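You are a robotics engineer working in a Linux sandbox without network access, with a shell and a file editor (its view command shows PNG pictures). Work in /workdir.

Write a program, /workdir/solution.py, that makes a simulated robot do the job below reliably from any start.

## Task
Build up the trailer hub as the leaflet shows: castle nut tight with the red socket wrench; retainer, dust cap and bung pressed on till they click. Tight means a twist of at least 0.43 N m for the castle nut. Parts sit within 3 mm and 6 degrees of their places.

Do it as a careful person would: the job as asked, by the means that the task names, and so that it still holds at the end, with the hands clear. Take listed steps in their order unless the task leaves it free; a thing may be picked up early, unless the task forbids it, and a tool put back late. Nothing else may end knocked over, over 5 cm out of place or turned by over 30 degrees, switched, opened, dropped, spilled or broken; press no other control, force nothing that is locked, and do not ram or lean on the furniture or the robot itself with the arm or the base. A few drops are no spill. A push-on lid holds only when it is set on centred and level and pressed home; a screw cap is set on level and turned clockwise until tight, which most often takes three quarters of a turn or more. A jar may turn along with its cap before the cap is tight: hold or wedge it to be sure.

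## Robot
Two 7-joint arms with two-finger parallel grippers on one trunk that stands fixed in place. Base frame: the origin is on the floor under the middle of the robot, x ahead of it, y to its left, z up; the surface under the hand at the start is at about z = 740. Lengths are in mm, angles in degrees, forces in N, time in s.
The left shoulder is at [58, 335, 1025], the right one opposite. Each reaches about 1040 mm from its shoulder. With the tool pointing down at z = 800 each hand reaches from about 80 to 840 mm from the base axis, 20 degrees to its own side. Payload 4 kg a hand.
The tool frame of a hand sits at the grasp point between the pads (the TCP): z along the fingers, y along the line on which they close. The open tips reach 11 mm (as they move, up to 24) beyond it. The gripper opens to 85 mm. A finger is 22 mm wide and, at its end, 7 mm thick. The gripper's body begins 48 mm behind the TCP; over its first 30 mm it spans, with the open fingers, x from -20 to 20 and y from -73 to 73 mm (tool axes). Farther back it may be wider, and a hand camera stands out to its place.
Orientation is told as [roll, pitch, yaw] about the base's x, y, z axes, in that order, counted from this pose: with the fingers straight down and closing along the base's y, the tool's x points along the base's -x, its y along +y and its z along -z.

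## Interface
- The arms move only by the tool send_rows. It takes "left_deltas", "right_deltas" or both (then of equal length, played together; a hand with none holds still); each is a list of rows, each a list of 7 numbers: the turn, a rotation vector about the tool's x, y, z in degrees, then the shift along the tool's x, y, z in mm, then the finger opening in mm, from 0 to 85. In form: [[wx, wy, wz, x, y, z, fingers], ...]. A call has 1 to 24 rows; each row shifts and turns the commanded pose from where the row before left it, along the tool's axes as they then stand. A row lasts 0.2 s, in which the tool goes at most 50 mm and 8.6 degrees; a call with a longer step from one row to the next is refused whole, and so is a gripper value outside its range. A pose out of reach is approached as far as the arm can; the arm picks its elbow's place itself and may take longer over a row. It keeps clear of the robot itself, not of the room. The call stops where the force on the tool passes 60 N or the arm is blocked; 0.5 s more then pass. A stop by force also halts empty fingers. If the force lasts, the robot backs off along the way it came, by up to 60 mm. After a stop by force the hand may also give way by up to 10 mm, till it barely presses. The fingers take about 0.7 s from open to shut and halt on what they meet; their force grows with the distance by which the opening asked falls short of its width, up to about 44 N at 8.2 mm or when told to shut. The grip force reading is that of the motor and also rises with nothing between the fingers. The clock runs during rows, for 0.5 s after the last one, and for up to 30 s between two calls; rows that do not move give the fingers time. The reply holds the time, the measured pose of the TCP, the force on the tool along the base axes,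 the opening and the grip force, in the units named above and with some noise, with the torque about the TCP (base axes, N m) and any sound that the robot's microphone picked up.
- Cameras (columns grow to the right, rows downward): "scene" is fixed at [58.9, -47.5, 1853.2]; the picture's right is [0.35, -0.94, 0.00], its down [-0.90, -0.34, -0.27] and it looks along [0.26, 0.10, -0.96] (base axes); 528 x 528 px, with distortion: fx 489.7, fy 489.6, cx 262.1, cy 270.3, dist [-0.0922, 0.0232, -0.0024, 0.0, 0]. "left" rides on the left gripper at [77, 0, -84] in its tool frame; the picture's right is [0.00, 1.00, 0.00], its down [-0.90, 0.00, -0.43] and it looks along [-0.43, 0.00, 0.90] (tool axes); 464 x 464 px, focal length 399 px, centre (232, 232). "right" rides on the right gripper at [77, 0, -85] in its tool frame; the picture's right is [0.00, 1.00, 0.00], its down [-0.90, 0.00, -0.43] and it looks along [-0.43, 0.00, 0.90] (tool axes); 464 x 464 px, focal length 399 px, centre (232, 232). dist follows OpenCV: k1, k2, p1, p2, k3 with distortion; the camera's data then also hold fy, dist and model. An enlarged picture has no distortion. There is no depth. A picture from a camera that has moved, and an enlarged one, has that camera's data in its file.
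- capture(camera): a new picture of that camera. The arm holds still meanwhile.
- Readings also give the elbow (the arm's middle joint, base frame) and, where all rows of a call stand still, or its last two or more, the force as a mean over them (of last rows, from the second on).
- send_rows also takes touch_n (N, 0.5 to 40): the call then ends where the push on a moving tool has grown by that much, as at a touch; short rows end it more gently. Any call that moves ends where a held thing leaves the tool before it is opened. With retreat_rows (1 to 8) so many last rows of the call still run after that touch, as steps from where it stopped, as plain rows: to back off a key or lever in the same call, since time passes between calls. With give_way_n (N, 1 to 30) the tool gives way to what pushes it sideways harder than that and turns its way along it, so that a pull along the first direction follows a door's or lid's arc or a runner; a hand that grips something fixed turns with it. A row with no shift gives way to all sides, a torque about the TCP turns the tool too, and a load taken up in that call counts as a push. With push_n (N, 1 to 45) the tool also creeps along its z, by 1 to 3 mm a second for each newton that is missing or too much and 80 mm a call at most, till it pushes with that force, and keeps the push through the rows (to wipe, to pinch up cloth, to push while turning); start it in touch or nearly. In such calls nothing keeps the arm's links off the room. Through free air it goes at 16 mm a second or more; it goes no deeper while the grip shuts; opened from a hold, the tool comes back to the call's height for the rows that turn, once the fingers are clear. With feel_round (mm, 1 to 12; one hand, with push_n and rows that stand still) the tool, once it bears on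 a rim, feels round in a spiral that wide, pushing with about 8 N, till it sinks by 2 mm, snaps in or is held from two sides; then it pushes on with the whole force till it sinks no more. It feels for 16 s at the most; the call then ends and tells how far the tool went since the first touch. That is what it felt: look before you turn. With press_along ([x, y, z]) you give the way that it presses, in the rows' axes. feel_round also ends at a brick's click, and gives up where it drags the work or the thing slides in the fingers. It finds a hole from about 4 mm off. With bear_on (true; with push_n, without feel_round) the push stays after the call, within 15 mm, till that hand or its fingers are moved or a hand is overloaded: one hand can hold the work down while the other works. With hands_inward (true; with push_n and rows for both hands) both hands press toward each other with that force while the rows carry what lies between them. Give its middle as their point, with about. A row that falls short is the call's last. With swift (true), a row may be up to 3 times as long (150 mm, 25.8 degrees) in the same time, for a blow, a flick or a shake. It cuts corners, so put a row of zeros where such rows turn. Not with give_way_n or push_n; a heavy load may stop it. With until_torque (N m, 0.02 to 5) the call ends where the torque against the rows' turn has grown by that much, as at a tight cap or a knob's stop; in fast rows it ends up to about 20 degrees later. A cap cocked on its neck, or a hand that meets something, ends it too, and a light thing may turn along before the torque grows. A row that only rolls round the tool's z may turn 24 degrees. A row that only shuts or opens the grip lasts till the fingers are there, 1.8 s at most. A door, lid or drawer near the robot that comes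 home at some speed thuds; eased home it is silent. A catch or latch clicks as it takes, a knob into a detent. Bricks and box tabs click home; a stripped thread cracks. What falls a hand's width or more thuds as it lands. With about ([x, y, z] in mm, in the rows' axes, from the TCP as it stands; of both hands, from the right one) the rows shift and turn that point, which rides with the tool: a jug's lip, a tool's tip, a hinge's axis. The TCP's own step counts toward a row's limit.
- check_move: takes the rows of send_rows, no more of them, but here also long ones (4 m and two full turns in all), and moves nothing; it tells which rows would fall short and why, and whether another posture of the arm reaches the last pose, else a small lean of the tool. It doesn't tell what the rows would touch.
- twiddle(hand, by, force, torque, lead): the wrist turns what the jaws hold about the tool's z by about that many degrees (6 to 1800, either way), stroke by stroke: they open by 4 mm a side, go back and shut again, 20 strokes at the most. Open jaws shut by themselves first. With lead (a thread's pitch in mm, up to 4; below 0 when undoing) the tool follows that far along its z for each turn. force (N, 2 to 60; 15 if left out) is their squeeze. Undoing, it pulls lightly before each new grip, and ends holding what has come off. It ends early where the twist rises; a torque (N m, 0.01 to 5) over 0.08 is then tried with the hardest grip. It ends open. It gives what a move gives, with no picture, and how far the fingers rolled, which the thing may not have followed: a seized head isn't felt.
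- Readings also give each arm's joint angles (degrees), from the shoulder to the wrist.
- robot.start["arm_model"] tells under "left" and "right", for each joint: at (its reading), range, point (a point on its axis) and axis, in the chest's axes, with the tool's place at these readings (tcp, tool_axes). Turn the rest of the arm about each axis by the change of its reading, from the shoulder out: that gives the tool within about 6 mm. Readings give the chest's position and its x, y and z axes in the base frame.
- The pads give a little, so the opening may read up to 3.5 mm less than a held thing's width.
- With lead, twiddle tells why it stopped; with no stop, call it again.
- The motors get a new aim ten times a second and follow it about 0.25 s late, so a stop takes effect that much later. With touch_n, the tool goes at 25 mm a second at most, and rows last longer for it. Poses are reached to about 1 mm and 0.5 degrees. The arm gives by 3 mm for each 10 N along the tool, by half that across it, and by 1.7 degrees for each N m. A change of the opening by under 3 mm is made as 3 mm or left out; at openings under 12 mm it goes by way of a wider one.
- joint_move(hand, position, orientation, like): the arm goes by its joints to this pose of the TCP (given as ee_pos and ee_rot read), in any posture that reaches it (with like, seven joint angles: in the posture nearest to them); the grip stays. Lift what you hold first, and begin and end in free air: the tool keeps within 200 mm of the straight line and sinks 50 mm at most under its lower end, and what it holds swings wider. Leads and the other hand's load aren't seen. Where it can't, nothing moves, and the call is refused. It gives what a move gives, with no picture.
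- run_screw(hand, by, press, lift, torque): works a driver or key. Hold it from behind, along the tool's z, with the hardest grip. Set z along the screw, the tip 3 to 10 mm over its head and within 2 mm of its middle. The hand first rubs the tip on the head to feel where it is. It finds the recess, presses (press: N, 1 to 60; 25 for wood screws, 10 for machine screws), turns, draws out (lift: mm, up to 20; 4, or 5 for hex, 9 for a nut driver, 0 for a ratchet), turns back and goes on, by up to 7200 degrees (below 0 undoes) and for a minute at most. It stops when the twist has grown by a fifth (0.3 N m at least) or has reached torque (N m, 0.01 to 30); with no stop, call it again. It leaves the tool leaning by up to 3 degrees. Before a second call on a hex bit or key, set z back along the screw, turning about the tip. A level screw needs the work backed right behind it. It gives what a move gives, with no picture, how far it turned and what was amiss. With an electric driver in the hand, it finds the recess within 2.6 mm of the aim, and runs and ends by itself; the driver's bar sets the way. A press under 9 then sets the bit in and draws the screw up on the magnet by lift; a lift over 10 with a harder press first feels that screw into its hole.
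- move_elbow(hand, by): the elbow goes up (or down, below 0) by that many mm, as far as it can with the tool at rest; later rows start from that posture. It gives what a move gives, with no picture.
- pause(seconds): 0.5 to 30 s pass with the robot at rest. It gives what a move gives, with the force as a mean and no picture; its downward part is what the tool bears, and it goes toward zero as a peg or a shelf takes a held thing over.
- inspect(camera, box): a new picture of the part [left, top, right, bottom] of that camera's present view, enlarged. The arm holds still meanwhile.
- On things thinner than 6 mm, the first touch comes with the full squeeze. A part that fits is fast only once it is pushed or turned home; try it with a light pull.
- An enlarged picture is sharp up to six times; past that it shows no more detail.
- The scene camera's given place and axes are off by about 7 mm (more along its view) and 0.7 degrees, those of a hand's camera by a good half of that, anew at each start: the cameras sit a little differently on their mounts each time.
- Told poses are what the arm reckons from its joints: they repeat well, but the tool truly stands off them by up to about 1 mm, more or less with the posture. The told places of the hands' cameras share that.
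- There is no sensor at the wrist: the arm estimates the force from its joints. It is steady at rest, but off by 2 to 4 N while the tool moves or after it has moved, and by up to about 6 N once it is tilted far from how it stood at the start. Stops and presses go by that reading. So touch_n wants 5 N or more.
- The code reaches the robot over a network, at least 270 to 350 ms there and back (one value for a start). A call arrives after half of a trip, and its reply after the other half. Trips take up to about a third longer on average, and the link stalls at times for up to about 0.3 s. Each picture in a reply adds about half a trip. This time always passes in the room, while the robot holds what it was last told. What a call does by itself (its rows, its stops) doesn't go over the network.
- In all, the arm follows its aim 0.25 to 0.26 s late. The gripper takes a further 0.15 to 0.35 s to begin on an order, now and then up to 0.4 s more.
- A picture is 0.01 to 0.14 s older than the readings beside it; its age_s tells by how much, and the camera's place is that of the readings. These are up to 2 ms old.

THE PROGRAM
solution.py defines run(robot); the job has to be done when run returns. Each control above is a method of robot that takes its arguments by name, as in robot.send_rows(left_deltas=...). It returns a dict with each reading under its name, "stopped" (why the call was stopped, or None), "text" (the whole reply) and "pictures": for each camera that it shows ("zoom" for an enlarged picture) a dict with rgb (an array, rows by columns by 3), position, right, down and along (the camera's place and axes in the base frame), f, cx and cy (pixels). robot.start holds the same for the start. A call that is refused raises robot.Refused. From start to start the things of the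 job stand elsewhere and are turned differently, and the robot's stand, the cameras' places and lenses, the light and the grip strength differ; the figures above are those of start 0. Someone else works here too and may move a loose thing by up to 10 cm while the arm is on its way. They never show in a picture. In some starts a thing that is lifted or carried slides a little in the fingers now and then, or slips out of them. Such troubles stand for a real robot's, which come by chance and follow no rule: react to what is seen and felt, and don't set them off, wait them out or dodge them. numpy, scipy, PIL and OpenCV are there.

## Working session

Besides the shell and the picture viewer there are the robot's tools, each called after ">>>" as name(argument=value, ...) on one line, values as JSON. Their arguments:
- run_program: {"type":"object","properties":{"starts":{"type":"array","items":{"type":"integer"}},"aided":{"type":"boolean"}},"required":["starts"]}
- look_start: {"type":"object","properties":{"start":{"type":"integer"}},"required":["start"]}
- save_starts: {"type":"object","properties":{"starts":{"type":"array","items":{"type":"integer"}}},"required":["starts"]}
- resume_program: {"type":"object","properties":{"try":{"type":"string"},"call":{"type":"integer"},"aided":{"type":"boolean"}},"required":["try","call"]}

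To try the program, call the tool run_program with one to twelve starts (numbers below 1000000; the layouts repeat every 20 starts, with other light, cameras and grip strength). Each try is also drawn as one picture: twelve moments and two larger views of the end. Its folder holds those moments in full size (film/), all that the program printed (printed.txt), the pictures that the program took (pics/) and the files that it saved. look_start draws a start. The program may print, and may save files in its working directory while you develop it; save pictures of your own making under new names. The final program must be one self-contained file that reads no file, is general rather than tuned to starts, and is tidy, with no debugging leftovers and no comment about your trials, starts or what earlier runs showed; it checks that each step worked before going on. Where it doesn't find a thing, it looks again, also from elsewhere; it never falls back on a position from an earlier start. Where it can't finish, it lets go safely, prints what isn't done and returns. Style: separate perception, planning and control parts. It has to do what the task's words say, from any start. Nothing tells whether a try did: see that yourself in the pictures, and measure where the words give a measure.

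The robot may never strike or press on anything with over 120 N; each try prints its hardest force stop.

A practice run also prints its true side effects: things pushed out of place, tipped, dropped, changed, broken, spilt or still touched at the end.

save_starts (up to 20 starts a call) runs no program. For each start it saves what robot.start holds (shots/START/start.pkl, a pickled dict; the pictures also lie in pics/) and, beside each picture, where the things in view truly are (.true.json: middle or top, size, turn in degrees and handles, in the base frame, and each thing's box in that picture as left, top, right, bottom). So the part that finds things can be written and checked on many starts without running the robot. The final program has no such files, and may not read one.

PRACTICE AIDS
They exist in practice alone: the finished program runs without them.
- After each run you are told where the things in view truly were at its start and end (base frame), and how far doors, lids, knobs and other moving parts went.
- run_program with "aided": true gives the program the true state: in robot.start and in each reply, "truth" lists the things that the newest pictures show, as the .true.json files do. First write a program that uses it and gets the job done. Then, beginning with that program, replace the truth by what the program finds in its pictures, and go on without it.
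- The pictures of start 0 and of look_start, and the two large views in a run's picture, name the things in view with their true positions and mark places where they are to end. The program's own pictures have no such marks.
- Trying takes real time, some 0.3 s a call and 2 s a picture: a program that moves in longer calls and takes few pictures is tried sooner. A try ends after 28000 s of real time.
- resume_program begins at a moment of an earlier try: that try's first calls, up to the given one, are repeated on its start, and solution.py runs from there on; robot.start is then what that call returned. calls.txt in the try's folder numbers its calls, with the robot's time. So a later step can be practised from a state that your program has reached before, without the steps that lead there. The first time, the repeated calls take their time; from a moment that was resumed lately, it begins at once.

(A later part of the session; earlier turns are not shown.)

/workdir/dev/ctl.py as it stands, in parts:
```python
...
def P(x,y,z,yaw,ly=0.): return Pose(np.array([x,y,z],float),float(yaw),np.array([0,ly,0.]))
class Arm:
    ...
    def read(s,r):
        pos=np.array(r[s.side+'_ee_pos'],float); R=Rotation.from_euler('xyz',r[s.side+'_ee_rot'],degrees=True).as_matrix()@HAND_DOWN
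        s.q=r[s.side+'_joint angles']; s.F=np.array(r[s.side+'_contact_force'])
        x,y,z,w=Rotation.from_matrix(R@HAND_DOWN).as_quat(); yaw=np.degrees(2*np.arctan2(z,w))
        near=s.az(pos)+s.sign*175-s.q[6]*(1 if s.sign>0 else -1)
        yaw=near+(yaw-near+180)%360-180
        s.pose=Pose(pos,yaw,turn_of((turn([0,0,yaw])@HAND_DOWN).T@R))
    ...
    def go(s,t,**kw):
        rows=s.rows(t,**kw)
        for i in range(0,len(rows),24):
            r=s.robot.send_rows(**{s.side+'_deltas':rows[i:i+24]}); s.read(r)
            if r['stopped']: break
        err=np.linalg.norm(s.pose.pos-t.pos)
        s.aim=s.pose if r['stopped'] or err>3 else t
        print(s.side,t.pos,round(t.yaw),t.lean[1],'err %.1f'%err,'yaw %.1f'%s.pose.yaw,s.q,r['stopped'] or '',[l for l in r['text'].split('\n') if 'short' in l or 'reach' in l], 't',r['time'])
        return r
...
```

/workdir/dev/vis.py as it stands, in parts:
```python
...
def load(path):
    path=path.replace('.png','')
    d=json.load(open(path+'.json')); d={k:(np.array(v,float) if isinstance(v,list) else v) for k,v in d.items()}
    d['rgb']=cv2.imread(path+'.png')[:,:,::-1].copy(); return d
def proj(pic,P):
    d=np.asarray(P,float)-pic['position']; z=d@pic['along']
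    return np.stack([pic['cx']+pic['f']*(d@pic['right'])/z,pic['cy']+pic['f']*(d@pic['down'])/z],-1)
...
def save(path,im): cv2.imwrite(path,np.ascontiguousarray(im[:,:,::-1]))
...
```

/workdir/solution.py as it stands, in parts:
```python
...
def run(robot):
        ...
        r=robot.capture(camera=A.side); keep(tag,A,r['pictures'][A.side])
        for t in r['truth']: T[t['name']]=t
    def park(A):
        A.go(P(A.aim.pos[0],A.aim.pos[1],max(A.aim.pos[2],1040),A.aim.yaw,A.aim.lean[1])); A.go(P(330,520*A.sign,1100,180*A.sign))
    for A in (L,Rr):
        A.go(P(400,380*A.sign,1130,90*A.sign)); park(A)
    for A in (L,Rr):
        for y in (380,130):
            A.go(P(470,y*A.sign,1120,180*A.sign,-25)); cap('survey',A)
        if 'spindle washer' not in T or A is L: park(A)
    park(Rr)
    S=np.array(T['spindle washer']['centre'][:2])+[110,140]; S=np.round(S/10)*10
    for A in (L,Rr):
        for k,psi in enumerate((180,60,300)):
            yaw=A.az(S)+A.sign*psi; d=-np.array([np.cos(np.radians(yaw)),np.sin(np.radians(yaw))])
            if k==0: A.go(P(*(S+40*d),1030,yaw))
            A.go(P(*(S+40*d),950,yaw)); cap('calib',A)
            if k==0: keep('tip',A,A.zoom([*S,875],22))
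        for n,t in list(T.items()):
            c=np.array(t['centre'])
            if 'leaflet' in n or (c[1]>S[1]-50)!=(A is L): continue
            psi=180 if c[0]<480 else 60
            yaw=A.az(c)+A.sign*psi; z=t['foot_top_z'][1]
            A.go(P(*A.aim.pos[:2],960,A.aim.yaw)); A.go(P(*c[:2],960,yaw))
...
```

```bash
cd /workdir; ls runs; cat runs/019*/printed.txt | cut -c1-220
```

```text
002_start0
003_start4
004_start4
005_start4
006_start4
007_start4
008_start4
009_start4
010_start4
011_start4
012_start4
013_start4
014_start4
015_start4
016_start4
017_start4
018_start4
019_start0
019_start16
left [ 400.  380. 1130.] 90 0.0 err 1.3 yaw 90.1 [-29.2, 4.8, -22.5, 86.3, 1.7, 89.1, 96.7]  [] t 2.9
left [ 400.  380. 1130.] 90 0.0 err 0.7 yaw 89.8 [-29.1, 4.9, -22.6, 86.3, 1.8, 89.1, 96.8]  [] t 4.0
left [ 330.  520. 1100.] 180 0.0 err 1.2 yaw 180.0 [-40.6, 2.6, -5.4, 93.7, 0.2, 83.7, 35.2]  [] t 7.0
right [ 400. -380. 1130.] -90 0.0 err 0.4 yaw -90.2 [8.2, 3.7, 18.6, 87.3, -1.5, 89.2, 100.2]  [] t 10.0
right [ 400. -380. 1130.] -90 0.0 err 0.2 yaw -90.0 [8.3, 3.7, 18.6, 87.4, -1.3, 89.1, 100.2]  [] t 11.1
right [ 330. -520. 1100.] -180 0.0 err 0.6 yaw -180.1 [-5.0, 1.8, 31.8, 95.0, -1.0, 83.6, 36.8]  [] t 14.1
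left [ 470.  380. 1120.] 180 -25.0 err 2.3 yaw 179.9 [-6.5, 32.1, -2.3, 54.3, 3.5, 117.7, 5.4]  [] t 17.5
left [ 470.  130. 1120.] 180 -25.0 err 250.1 yaw 179.9 [-6.6, 32.0, -2.4, 54.3, 3.5, 117.7, 5.4]  ['left hand out of reach, approached as far as the arm can: row 1 (row 1: joint 6 at its end (1 is at the shoulder); short
left [ 467.7  380.1 1119.2] 180 -24.099999999999998 err 0.0 yaw 179.9 [-6.6, 32.0, -2.4, 54.3, 3.5, 117.7, 5.4]  [] t 20.6
left [ 330.  520. 1100.] 180 0.0 err 1.2 yaw 180.1 [-30.1, 2.2, 5.2, 94.3, 0.0, 83.2, 35.2]  [] t 23.2
right [ 470. -380. 1120.] -180 -25.0 err 3.0 yaw -180.3 [4.7, 32.0, 21.5, 54.8, -5.5, 117.7, 14.1]  [] t 27.4
right [ 470. -130. 1120.] -180 -25.0 err 249.2 yaw -180.2 [4.8, 32.0, 21.6, 54.8, -5.7, 117.8, 14.1]  ['right hand out of reach, approached as far as the arm can: row 1 (row 1: joint 6 at its end (1 is at the shoulder); 
right [ 468.6 -379.2 1122.5] -180 -23.399999999999995 err 0.1 yaw -180.2 [4.8, 32.0, 21.6, 54.8, -5.7, 117.8, 14.1]  [] t 30.4
right [ 330. -520. 1100.] -180 0.0 err 1.5 yaw -179.9 [-8.6, 2.0, 27.7, 94.8, -0.7, 83.3, 36.4]  [] t 33.0
left [ 516.63  133.94 1030.  ] 156 0.0 err 1.1 yaw 156.3 [12.6, 27.8, -17.4, 74.3, 8.3, 79.1, -6.0]  [] t 36.6
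left [516.63 133.94 950.  ] 156 0.0 err 0.9 yaw 156.3 [12.9, 31.3, -16.6, 83.7, 9.5, 66.3, -7.3]  [] t 38.6
left [447.77 126.3  950.  ] 36 0.0 err 1.1 yaw 36.2 [-4.7, 31.1, -49.2, 95.4, 25.8, 65.0, 92.3]  [] t 43.8
left [475.59 189.76 950.  ] 276 0.0 err 1.4 yaw 276.4 [25.1, 22.9, 9.1, 96.3, -3.9, 61.0, -111.1]  [] t 52.2
left [475.59 189.76 960.  ] 276 0.0 err 1.0 yaw 276.2 [25.1, 22.1, 9.2, 95.4, -3.7, 62.6, -111.1]  [] t 53.7
left [604. 178. 960.] 44 0.0 err 1.6 yaw 43.7 [-4.5, 45.0, -42.9, 66.1, 29.5, 78.9, 101.4]  [] t 61.0
left [604. 178. 915.] 44 0.0 err 1.5 yaw 44.0 [-4.6, 47.2, -41.6, 70.6, 30.9, 72.8, 99.6]  [] t 62.2
left [604. 178. 960.] 44 0.0 err 1.3 yaw 44.0 [-4.8, 45.3, -43.9, 66.2, 30.3, 79.1, 100.6]  [] t 64.5
left [652. 421. 960.] 68 0.0 err 2.2 yaw 68.2 [-23.7, 48.5, -37.1, 55.9, 27.1, 82.9, 105.3]  [] t 67.3
left [652. 421. 880.] 68 0.0 err 1.2 yaw 68.2 [-25.0, 52.6, -36.7, 64.1, 29.9, 72.1, 102.4]  [] t 69.3
left [652. 421. 960.] 68 0.0 err 1.7 yaw 68.2 [-24.1, 48.6, -37.7, 56.0, 27.4, 83.0, 105.2]  [] t 71.0
left [384. 294. 960.] 173 0.0 err 1.7 yaw 173.0 [-12.2, 9.9, -21.5, 113.6, 4.6, 57.2, -4.5]  [] t 74.5
left [384. 294. 915.] 173 0.0 err 1.1 yaw 172.8 [-10.9, 14.5, -20.8, 118.4, 7.0, 48.5, -6.8]  [] t 75.5
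left [384. 294. 960.] 173 0.0 err 1.5 yaw 172.9 [-12.1, 9.7, -21.2, 113.8, 4.5, 57.0, -4.1]  [] t 77.1
left [601. 302. 960.] 57 0.0 err 2.0 yaw 56.4 [-18.8, 42.2, -42.9, 71.3, 27.9, 76.8, 101.0]  [] t 81.0
left [601. 302. 880.] 57 0.0 err 1.6 yaw 56.6 [-18.3, 46.7, -40.1, 78.8, 31.0, 65.6, 97.7]  [] t 82.2
left [601. 302. 960.] 57 0.0 err 1.9 yaw 56.7 [-19.0, 42.3, -43.4, 71.6, 28.5, 76.6, 100.2]  [] t 84.8
left [341. 102. 960.] 141 0.0 err 1.7 yaw 140.7 [14.1, 15.7, -31.0, 108.1, 9.7, 58.6, -9.9]  [] t 88.0
left [341. 102. 915.] 141 0.0 err 2.5 yaw 140.7 [15.8, 19.9, -29.6, 112.4, 12.7, 50.7, -12.6]  [] t 89.8
left [ 341.  102. 1040.] 141 0.0 err 1.9 yaw 140.7 [12.5, 10.6, -31.4, 97.8, 5.9, 73.0, -5.9]  [] t 91.7
left [ 330.  520. 1100.] 180 0.0 err 1.2 yaw 180.3 [-26.5, 2.2, 9.1, 94.5, -0.5, 83.3, 35.5]  [] t 95.4
right [ 506.26  180.18 1030.  ] -131 0.0 err 15.0 yaw -131.8 [48.1, 63.8, -7.0, 2.2, 7.0, 114.0, -0.2]  ['right hand out of reach, approached as far as the arm can: row 17 (row 17: joint 4 at its end (1 is at the shoulde
right [506.26 180.18 950.  ] -131 0.0 err 1.7 yaw -131.1 [47.8, 60.0, -5.1, 25.7, 4.8, 94.3, -1.0]  [] t 101.8
right [440.74 157.65 950.  ] -11 0.0 err 1.3 yaw -11.2 [41.4, 49.5, -27.3, 52.5, 20.8, 81.6, 105.8]  [] t 107.5
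right [493.01 112.17 950.  ] -251 0.0 err 1.1 yaw -251.2 [54.7, 47.5, 22.4, 53.6, -16.4, 81.2, -107.9]  [] t 115.8
right [493.01 112.17 960.  ] -251 0.0 err 1.1 yaw -251.4 [54.6, 47.1, 22.5, 52.4, -16.3, 82.6, -108.2]  [] t 117.3
right [370.  10. 960.] -132 0.0 err 1.2 yaw -132.2 [43.5, 25.0, -6.2, 91.2, 3.2, 63.8, -2.7]  [] t 121.3
right [370.  10. 880.] -132 0.0 err 1.1 yaw -132.4 [44.9, 30.9, -4.2, 98.1, 3.1, 51.0, -2.8]  [] t 122.5
right [370.  10. 960.] -132 0.0 err 1.0 yaw -132.4 [44.4, 24.9, -4.9, 91.3, 2.6, 63.7, -2.3]  [] t 124.3
right [279.  25. 960.] -122 0.0 err 1.4 yaw -121.8 [51.5, 20.0, -9.6, 99.3, 4.1, 60.8, -4.3]  [] t 125.8
right [279.  25. 880.] -122 0.0 err 1.6 yaw -121.9 [51.9, 26.8, -9.0, 106.3, 5.8, 47.3, -5.8]  [] t 127.0
right [279.  25. 960.] -122 0.0 err 1.5 yaw -121.9 [50.8, 20.0, -10.3, 99.4, 4.2, 60.6, -4.4]  [] t 128.9
right [ 296. -225.  960.] -155 0.0 err 2.6 yaw -155.3 [28.1, -0.9, 4.5, 125.2, -0.2, 55.3, 1.1]  [] t 131.0
right [ 296. -225.  880.] -155 0.0 err 1.8 yaw -155.2 [27.4, 9.1, 4.1, 134.0, -1.2, 36.7, 2.4]  [] t 132.4
right [ 296. -225.  960.] -155 0.0 err 0.9 yaw -155.2 [27.5, -0.9, 3.7, 125.0, 0.0, 55.4, 1.0]  [] t 134.2
right [514.  10. 960.] -23 0.0 err 0.7 yaw -23.0 [28.0, 40.2, -18.0, 66.1, 12.3, 75.5, 112.0]  [] t 138.3
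right [514.  10. 915.] -23 0.0 err 0.8 yaw -23.2 [27.8, 42.4, -17.8, 70.5, 13.1, 69.0, 110.9]  [] t 140.2
right [514.  10. 960.] -23 0.0 err 1.0 yaw -23.1 [28.4, 40.0, -17.1, 66.3, 11.6, 75.3, 112.3]  [] t 141.7
right [ 552. -115.  960.] -36 0.0 err 1.6 yaw -36.0 [15.3, 35.6, -15.0, 74.1, 9.2, 71.5, 113.5]  [] t 143.8
right [ 552. -115.  915.] -36 0.0 err 1.6 yaw -36.0 [15.0, 37.9, -14.9, 78.6, 10.1, 64.7, 112.8]  [] t 145.7
right [ 552. -115. 1040.] -36 0.0 err 1.3 yaw -36.0 [16.0, 32.9, -14.4, 63.6, 7.9, 84.3, 115.1]  [] t 148.4
right [ 330. -520. 1100.] -180 0.0 err 2.1 yaw -180.1 [-15.5, 1.6, 20.6, 95.1, -0.5, 83.3, 36.1]  [] t 153.8
left [ 400.  380. 1130.] 90 0.0 err 0.8 yaw 90.2 [9.7, 3.6, 19.8, 87.4, -1.0, 89.1, 99.9]  [] t 3.0
left [ 400.  380. 1130.] 90 0.0 err 0.2 yaw 90.1 [9.7, 3.6, 19.7, 87.5, -0.9, 89.1, 99.9]  [] t 4.1
left [ 330.  520. 1100.] 180 0.0 err 1.4 yaw 180.2 [-3.9, 2.0, 33.0, 94.6, -0.9, 83.9, 36.8]  [] t 7.3
right [ 400. -380. 1130.] -90 0.0 err 0.3 yaw -90.1 [-19.3, 4.3, -11.6, 86.7, 0.7, 88.9, 97.7]  [] t 10.3
right [ 400. -380. 1130.] -90 0.0 err 0.8 yaw -89.9 [-19.2, 4.3, -11.7, 86.7, 0.8, 88.9, 97.7]  [] t 11.4
right [ 330. -520. 1100.] -180 0.0 err 0.9 yaw -180.0 [-31.3, 2.1, 4.4, 94.6, -0.4, 83.1, 35.8]  [] t 14.4
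left [ 470.  380. 1120.] 180 -25.0 err 2.7 yaw 180.2 [4.0, 31.8, 19.6, 54.9, -4.8, 117.6, 13.4]  [] t 17.6
left [ 470.  130. 1120.] 180 -25.0 err 249.2 yaw 180.2 [4.0, 31.8, 19.7, 54.9, -4.9, 117.5, 13.5]  ['left hand out of reach, approached as far as the arm can: row 1 (row 1: joint 6 at its end (1 is at the shoulder); shor
left [ 468.6  379.2 1122.1] 180 -23.300011295043024 err 0.0 yaw 180.2 [4.0, 31.8, 19.7, 54.9, -4.9, 117.5, 13.5]  [] t 20.7
left [ 330.  520. 1100.] 180 0.0 err 0.9 yaw 180.1 [-10.5, 2.0, 26.2, 94.7, -0.7, 83.6, 36.6]  [] t 22.8
right [ 470. -380. 1120.] -180 -25.0 err 1.2 yaw -180.0 [-8.4, 32.0, -6.2, 54.2, 4.9, 117.5, 3.8]  [] t 26.4
right [ 470. -130. 1120.] -180 -25.0 err 249.9 yaw -180.0 [-8.5, 32.0, -6.3, 54.1, 4.9, 117.5, 3.8]  ['right hand out of reach, approached as far as the arm can: row 1 (row 1: joint 6 at its end (1 is at the shoulder); s
right [ 468.9 -379.9 1120.7] -180 -23.500000000000004 err 0.0 yaw -180.0 [-8.5, 32.0, -6.3, 54.1, 4.9, 117.5, 3.8]  [] t 29.7
right [ 330. -520. 1100.] -180 0.0 err 1.3 yaw -179.8 [-33.7, 2.4, 1.4, 94.0, 0.1, 83.5, 35.4]  [] t 32.3
left [ 459.72  -26.77 1030.  ] 138 0.0 err 1.5 yaw 138.0 [36.2, 32.8, -10.0, 65.0, 5.4, 82.9, -3.3]  [] t 36.5
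left [459.72 -26.77 950.  ] 138 0.0 err 0.5 yaw 138.0 [36.1, 35.7, -9.8, 75.0, 6.0, 70.0, -4.2]  [] t 38.5
left [391.96 -12.36 950.  ] 18 0.0 err 1.1 yaw 17.7 [20.3, 33.7, -41.2, 87.7, 23.3, 67.4, 96.5]  [] t 43.5
left [438.32  39.13 950.  ] 258 0.0 err 0.5 yaw 258.2 [49.0, 27.8, 17.7, 89.3, -9.1, 64.2, -107.5]  [] t 51.5
left [438.32  39.13 960.  ] 258 0.0 err 0.6 yaw 258.2 [49.1, 27.2, 17.8, 88.2, -8.9, 65.8, -107.7]  [] t 53.1
left [461. 157. 960.] 156 0.0 err 1.0 yaw 156.3 [22.0, 22.0, -1.7, 95.6, 0.7, 62.4, -0.1]  [] t 56.5
left [461. 157. 880.] 156 0.0 err 1.1 yaw 156.4 [22.0, 28.3, -1.7, 102.8, 1.1, 49.0, -0.6]  [] t 57.9
left [461. 157. 960.] 156 0.0 err 0.5 yaw 156.4 [21.8, 22.0, -2.0, 95.5, 0.8, 62.4, -0.4]  [] t 59.9
left [262. 162. 960.] 140 0.0 err 1.0 yaw 139.7 [28.8, 0.8, -11.0, 123.4, 0.3, 56.0, 0.4]  [] t 61.8
left [262. 162. 880.] 140 0.0 err 1.5 yaw 139.7 [29.9, 10.5, -11.2, 132.3, 3.3, 37.8, -3.3]  [] t 63.1
left [262. 162. 960.] 140 0.0 err 1.4 yaw 139.7 [28.2, 0.7, -11.7, 123.5, 0.2, 55.9, 0.3]  [] t 64.9
left [492. 336. 960.] 60 0.0 err 1.0 yaw 60.3 [-16.7, 23.3, -22.5, 95.9, 10.2, 62.9, 110.9]  [] t 68.0
left [492. 336. 915.] 60 0.0 err 0.9 yaw 60.4 [-15.8, 26.6, -21.6, 100.3, 12.0, 55.4, 109.0]  [] t 69.1
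left [492. 336. 960.] 60 0.0 err 1.2 yaw 60.3 [-17.1, 23.3, -22.8, 96.0, 10.1, 62.6, 111.0]  [] t 71.4
left [263. 368. 960.] 189 0.0 err 1.7 yaw 189.4 [-18.5, -7.9, -6.4, 131.1, -1.1, 56.6, 3.3]  [] t 75.4
left [263. 368. 880.] 189 0.0 err 1.5 yaw 189.1 [-17.7, 3.3, -7.0, 141.1, 0.8, 35.7, 1.0]  [] t 76.7
left [263. 368. 960.] 189 0.0 err 2.2 yaw 189.2 [-18.0, -8.0, -6.1, 131.3, -1.0, 56.5, 3.4]  [] t 78.5
left [281. -14. 960.] 123 0.0 err 1.3 yaw 122.7 [26.9, 24.2, -42.4, 99.9, 18.3, 62.9, -17.9]  [] t 81.9
left [281. -14. 915.] 123 0.0 err 1.2 yaw 122.7 [29.1, 27.8, -39.9, 104.3, 21.5, 55.7, -20.9]  [] t 83.7
left [ 281.  -14. 1040.] 123 0.0 err 1.3 yaw 122.7 [26.0, 19.4, -43.3, 89.9, 13.8, 75.9, -13.7]  [] t 85.7
left [ 330.  520. 1100.] 180 0.0 err 1.5 yaw 180.0 [-27.4, 1.9, 8.0, 94.6, -0.1, 83.3, 35.3]  [] t 89.7
right [ 459.72   26.77 1030.  ] -138 0.0 err 1.5 yaw -137.9 [26.3, 35.3, -30.4, 64.8, 17.3, 84.2, -11.6]  [] t 93.9
right [459.72  26.77 950.  ] -138 0.0 err 1.0 yaw -137.8 [26.1, 38.3, -28.9, 74.8, 18.7, 71.6, -13.4]  [] t 95.9
right [391.96  12.36 950.  ] -18 0.0 err 1.4 yaw -17.7 [11.9, 41.1, -60.3, 87.2, 36.5, 73.4, 85.4]  [] t 100.9
right [438.32 -39.13 950.  ] -258 0.0 err 0.9 yaw -258.2 [37.7, 27.7, 0.4, 88.4, -0.3, 64.1, -115.4]  [] t 108.9
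right [438.32 -39.13 960.  ] -258 0.0 err 1.2 yaw -258.0 [37.7, 27.1, 0.4, 87.4, -0.3, 65.7, -115.2]  [] t 110.5
right [ 320. -140.  960.] -143 0.0 err 1.4 yaw -143.2 [14.6, 9.2, -24.5, 114.9, 4.6, 56.6, -4.6]  [] t 114.2
right [ 320. -140.  880.] -143 0.0 err 1.0 yaw -143.4 [17.7, 17.9, -22.5, 122.9, 10.3, 40.9, -10.5]  [] t 115.5
right [ 320. -140.  960.] -143 0.0 err 1.5 yaw -143.4 [14.6, 9.2, -24.5, 114.7, 4.6, 56.9, -4.8]  [] t 117.3
right [ 316. -261.  960.] -164 0.0 err 1.6 yaw -164.2 [1.0, 0.8, -13.8, 123.3, 0.1, 55.8, 1.0]  [] t 118.8
right [ 316. -261.  880.] -164 0.0 err 1.8 yaw -163.9 [2.9, 11.0, -13.7, 132.1, 4.3, 37.6, -3.7]  [] t 120.1
right [ 316. -261.  960.] -164 0.0 err 1.0 yaw -164.0 [1.1, 0.8, -14.0, 123.3, 0.4, 55.8, 0.7]  [] t 121.9
right [ 437. -168.  960.] -156 0.0 err 1.3 yaw -156.4 [10.3, 19.8, -17.1, 100.2, 6.5, 60.8, -6.0]  [] t 124.3
right [ 437. -168.  880.] -156 0.0 err 1.3 yaw -156.3 [11.8, 26.4, -15.5, 107.5, 9.2, 47.3, -8.4]  [] t 125.5
right [ 437. -168.  960.] -156 0.0 err 1.1 yaw -156.4 [10.5, 19.9, -16.8, 100.2, 6.4, 60.7, -5.9]  [] t 128.1
right [ 530. -109.  960.] -34 0.0 err 1.3 yaw -34.3 [1.2, 39.7, -44.5, 77.1, 27.8, 74.4, 99.3]  [] t 131.9
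right [ 530. -109.  915.] -34 0.0 err 2.0 yaw -34.5 [1.6, 42.2, -42.9, 81.7, 29.7, 67.9, 97.2]  [] t 133.1
right [ 530. -109.  960.] -34 0.0 err 1.4 yaw -34.5 [1.2, 39.4, -44.3, 77.4, 27.5, 74.2, 99.2]  [] t 134.7
right [ 478. -280.  960.] -173 0.0 err 1.5 yaw -172.4 [-2.8, 20.9, -12.9, 98.3, 5.1, 61.4, -4.1]  [] t 139.0
right [ 478. -280.  915.] -173 0.0 err 1.0 yaw -172.4 [-2.3, 24.2, -12.3, 102.6, 6.0, 53.8, -4.9]  [] t 140.0
right [ 478. -280. 1040.] -173 0.0 err 1.1 yaw -172.5 [-2.8, 16.6, -12.8, 88.5, 3.8, 75.2, -3.0]  [] t 142.0
right [ 330. -520. 1100.] -180 0.0 err 1.5 yaw -179.9 [-30.3, 2.1, 5.4, 94.5, -0.3, 83.3, 35.9]  [] t 144.4
```

```bash
cd /workdir; sed -i 's/        print(s.side,t.pos,round/        if err>4 or r["stopped"]: print(s.side,t.pos,round/' dev/ctl.py; cp solution.py /tmp/old.py; cat dev/ctl.py > solution.py; sed -n '/^def run/,$p' /tmp/old.py | sed 's/180\*A.sign,-25/180*A.sign,25.5/; s/P(470,y/P(530,y/; s/40\*d),1030/40*d),990/' >> solution.py; cp solution.py dev/collect.py
cat dev/ctl.py > solution.py; cat >> solution.py <<'EOF'
def run(robot):
    L,Rr=Arm(robot,'left'),Arm(robot,'right'); log=[]
    Rr.go(P(400,-300,1100,-90)); Rr.go(P(400,-230,1150,-90)); Rr.go(P(400,-180,1060,-270)); Rr.go(P(400,-180,1060,-270,60));Rr.go(P(400,-180,1060,-270,100))
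    for yaw,g in ((90,85),(180,85),(270,85),(270,50),(270,0),(180,0)):
        L.grip=g; L.go(P(400,200,1020,yaw)); L.go(P(400,200,1020,yaw))
        log.append(dict(pic=robot.capture(camera='right')['pictures']['right'],pos=L.pose.pos,rot=L.pose.rot,g=g))
    pickle.dump(log,open('log.pkl','wb'))
EOF
sed -i 's/Rr.go(P(400,-180,1060,-270)); Rr.go(P(400,-180,1060,-270,60));Rr.go(P(400,-180,1060,-270,100))/Rr.go(P(400,-230,1150,-90,-30)); Rr.go(P(400,-150,1060,-90,-65))/; s/Rr.go(P(400,-300,1100,-90)); Rr.go(P(400,-230,1150,-90));/Rr.go(P(400,-300,1100,-90));/' solution.py; python3 - <<'EOF'
import re
s=open('/workdir/solution.py').read()
s=s.replace('Rr.go(P(400,-300,1100,-90)); Rr.go(P(400,-230,1150,-90,-30)); Rr.go(P(400,-150,1060,-90,-65))','Rr.go(P(400,-300,1100,-135)); Rr.go(P(400,-300,1100,-270)); Rr.go(P(400,-130,1050,-270,-65))')
open('/workdir/solution.py','w').write(s)
EOF
tail -8 solution.py
```

```text
        return s.robot.inspect(camera=s.side,box=[int(max(0,u[0]-h)),int(max(0,u[1]-h)),int(min(464,u[0]+h)),int(min(464,u[1]+h))])['pictures']['zoom']
def run(robot):
    L,Rr=Arm(robot,'left'),Arm(robot,'right'); log=[]
    Rr.go(P(400,-300,1100,-135)); Rr.go(P(400,-300,1100,-270)); Rr.go(P(400,-130,1050,-270,-65))
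    for yaw,g in ((90,85),(180,85),(270,85),(270,50),(270,0),(180,0)):
        L.grip=g; L.go(P(400,200,1020,yaw)); L.go(P(400,200,1020,yaw))
        log.append(dict(pic=robot.capture(camera='right')['pictures']['right'],pos=L.pose.pos,rot=L.pose.rot,g=g))
    pickle.dump(log,open('log.pkl','wb'))
```

>>> run_program(starts=[4], aided=true)

```text
start 4: the program ran to its end; ended at 36 s after 21 calls; force stops 0; side effects: none; picture: runs/020_start4/film.png
truly, at the start (base frame, mm): grease seal middle [396.0, 99.0, 744.0], turned 150.0 degrees; large bearing middle [388.0, -45.0, 747.0], turned 68.0 degrees; hub casting middle [472.0, 335.0, 775.0], turned 36.0 degrees; small bearing middle [485.0, 169.0, 747.0], turned 5.0 degrees; spindle washer middle [420.0, -140.0, 760.0], turned -90.0 degrees; castle nut middle [371.0, -218.0, 747.0], turned 163.0 degrees; nut retainer middle [573.0, -216.0, 746.0], turned 108.0 degrees; dust cap middle [481.0, -246.0, 759.0], turned -21.0 degrees; rubber bung middle [573.0, -145.0, 747.0], turned 88.0 degrees; red socket wrench middle [537.0, -368.0, 779.0], turned -104.0 degrees
truly, at the end (base frame, mm): grease seal middle [396.0, 99.0, 744.0], turned 150.0 degrees; large bearing middle [388.0, -45.0, 747.0], turned 68.0 degrees; hub casting middle [472.0, 335.0, 775.0], turned 36.0 degrees; small bearing middle [485.0, 169.0, 747.0], turned 5.0 degrees; spindle washer middle [420.0, -140.0, 760.0], turned -90.0 degrees; castle nut middle [371.0, -218.0, 747.0], turned 163.0 degrees; nut retainer middle [573.0, -216.0, 746.0], turned 108.0 degrees; dust cap middle [481.0, -246.0, 759.0], turned -21.0 degrees; rubber bung middle [573.0, -145.0, 747.0], turned 88.0 degrees
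```

```bash
cd /workdir; cat > /tmp/hand.py <<'EOF'
import sys,pickle; sys.path.insert(0,'dev')
from vis import *
log=pickle.load(open('runs/020_start4/log.pkl','rb'))
ims=[]
for it in log:
    pic=it['pic']; s=1.3
    a=np.arange(-170,170,1/s); z=np.arange(300,-50,-1/s)
    Pp=it['pos']+a[None,:,None]*np.array([1.,0,0])+z[:,None,None]*np.array([0,0,1.])
    u=proj(pic,Pp).astype(np.float32)-.5
    im=cv2.remap(pic['rgb'],u[...,0],u[...,1],cv2.INTER_CUBIC)
    for zz in range(-50,300,25):
        y=int((300-zz)*s); cv2.line(im,(0,y),(im.shape[1],y),(255,255,0) if zz%50==0 else (120,120,0),1); cv2.putText(im,str(zz),(0,y-2),0,.4,(255,0,0),1)
    for aa in range(-150,170,25):
        x=int((aa+170)*s); cv2.line(im,(x,0),(x,im.shape[0]),(255,255,0) if aa%50==0 else (120,120,0),1)
    ims.append(im)
save('pics/m.png',np.vstack([np.hstack(ims[:3]),np.hstack(ims[3:])]))
print(log[0]['pic']['position'],log[0]['pic']['along'])
EOF
python3 /tmp/hand.py; cp dev/collect.py solution.py
```

```text
[ 401.4 -239.4 1016.9] [7.0e-04 1.0e+00 9.8e-03]
```

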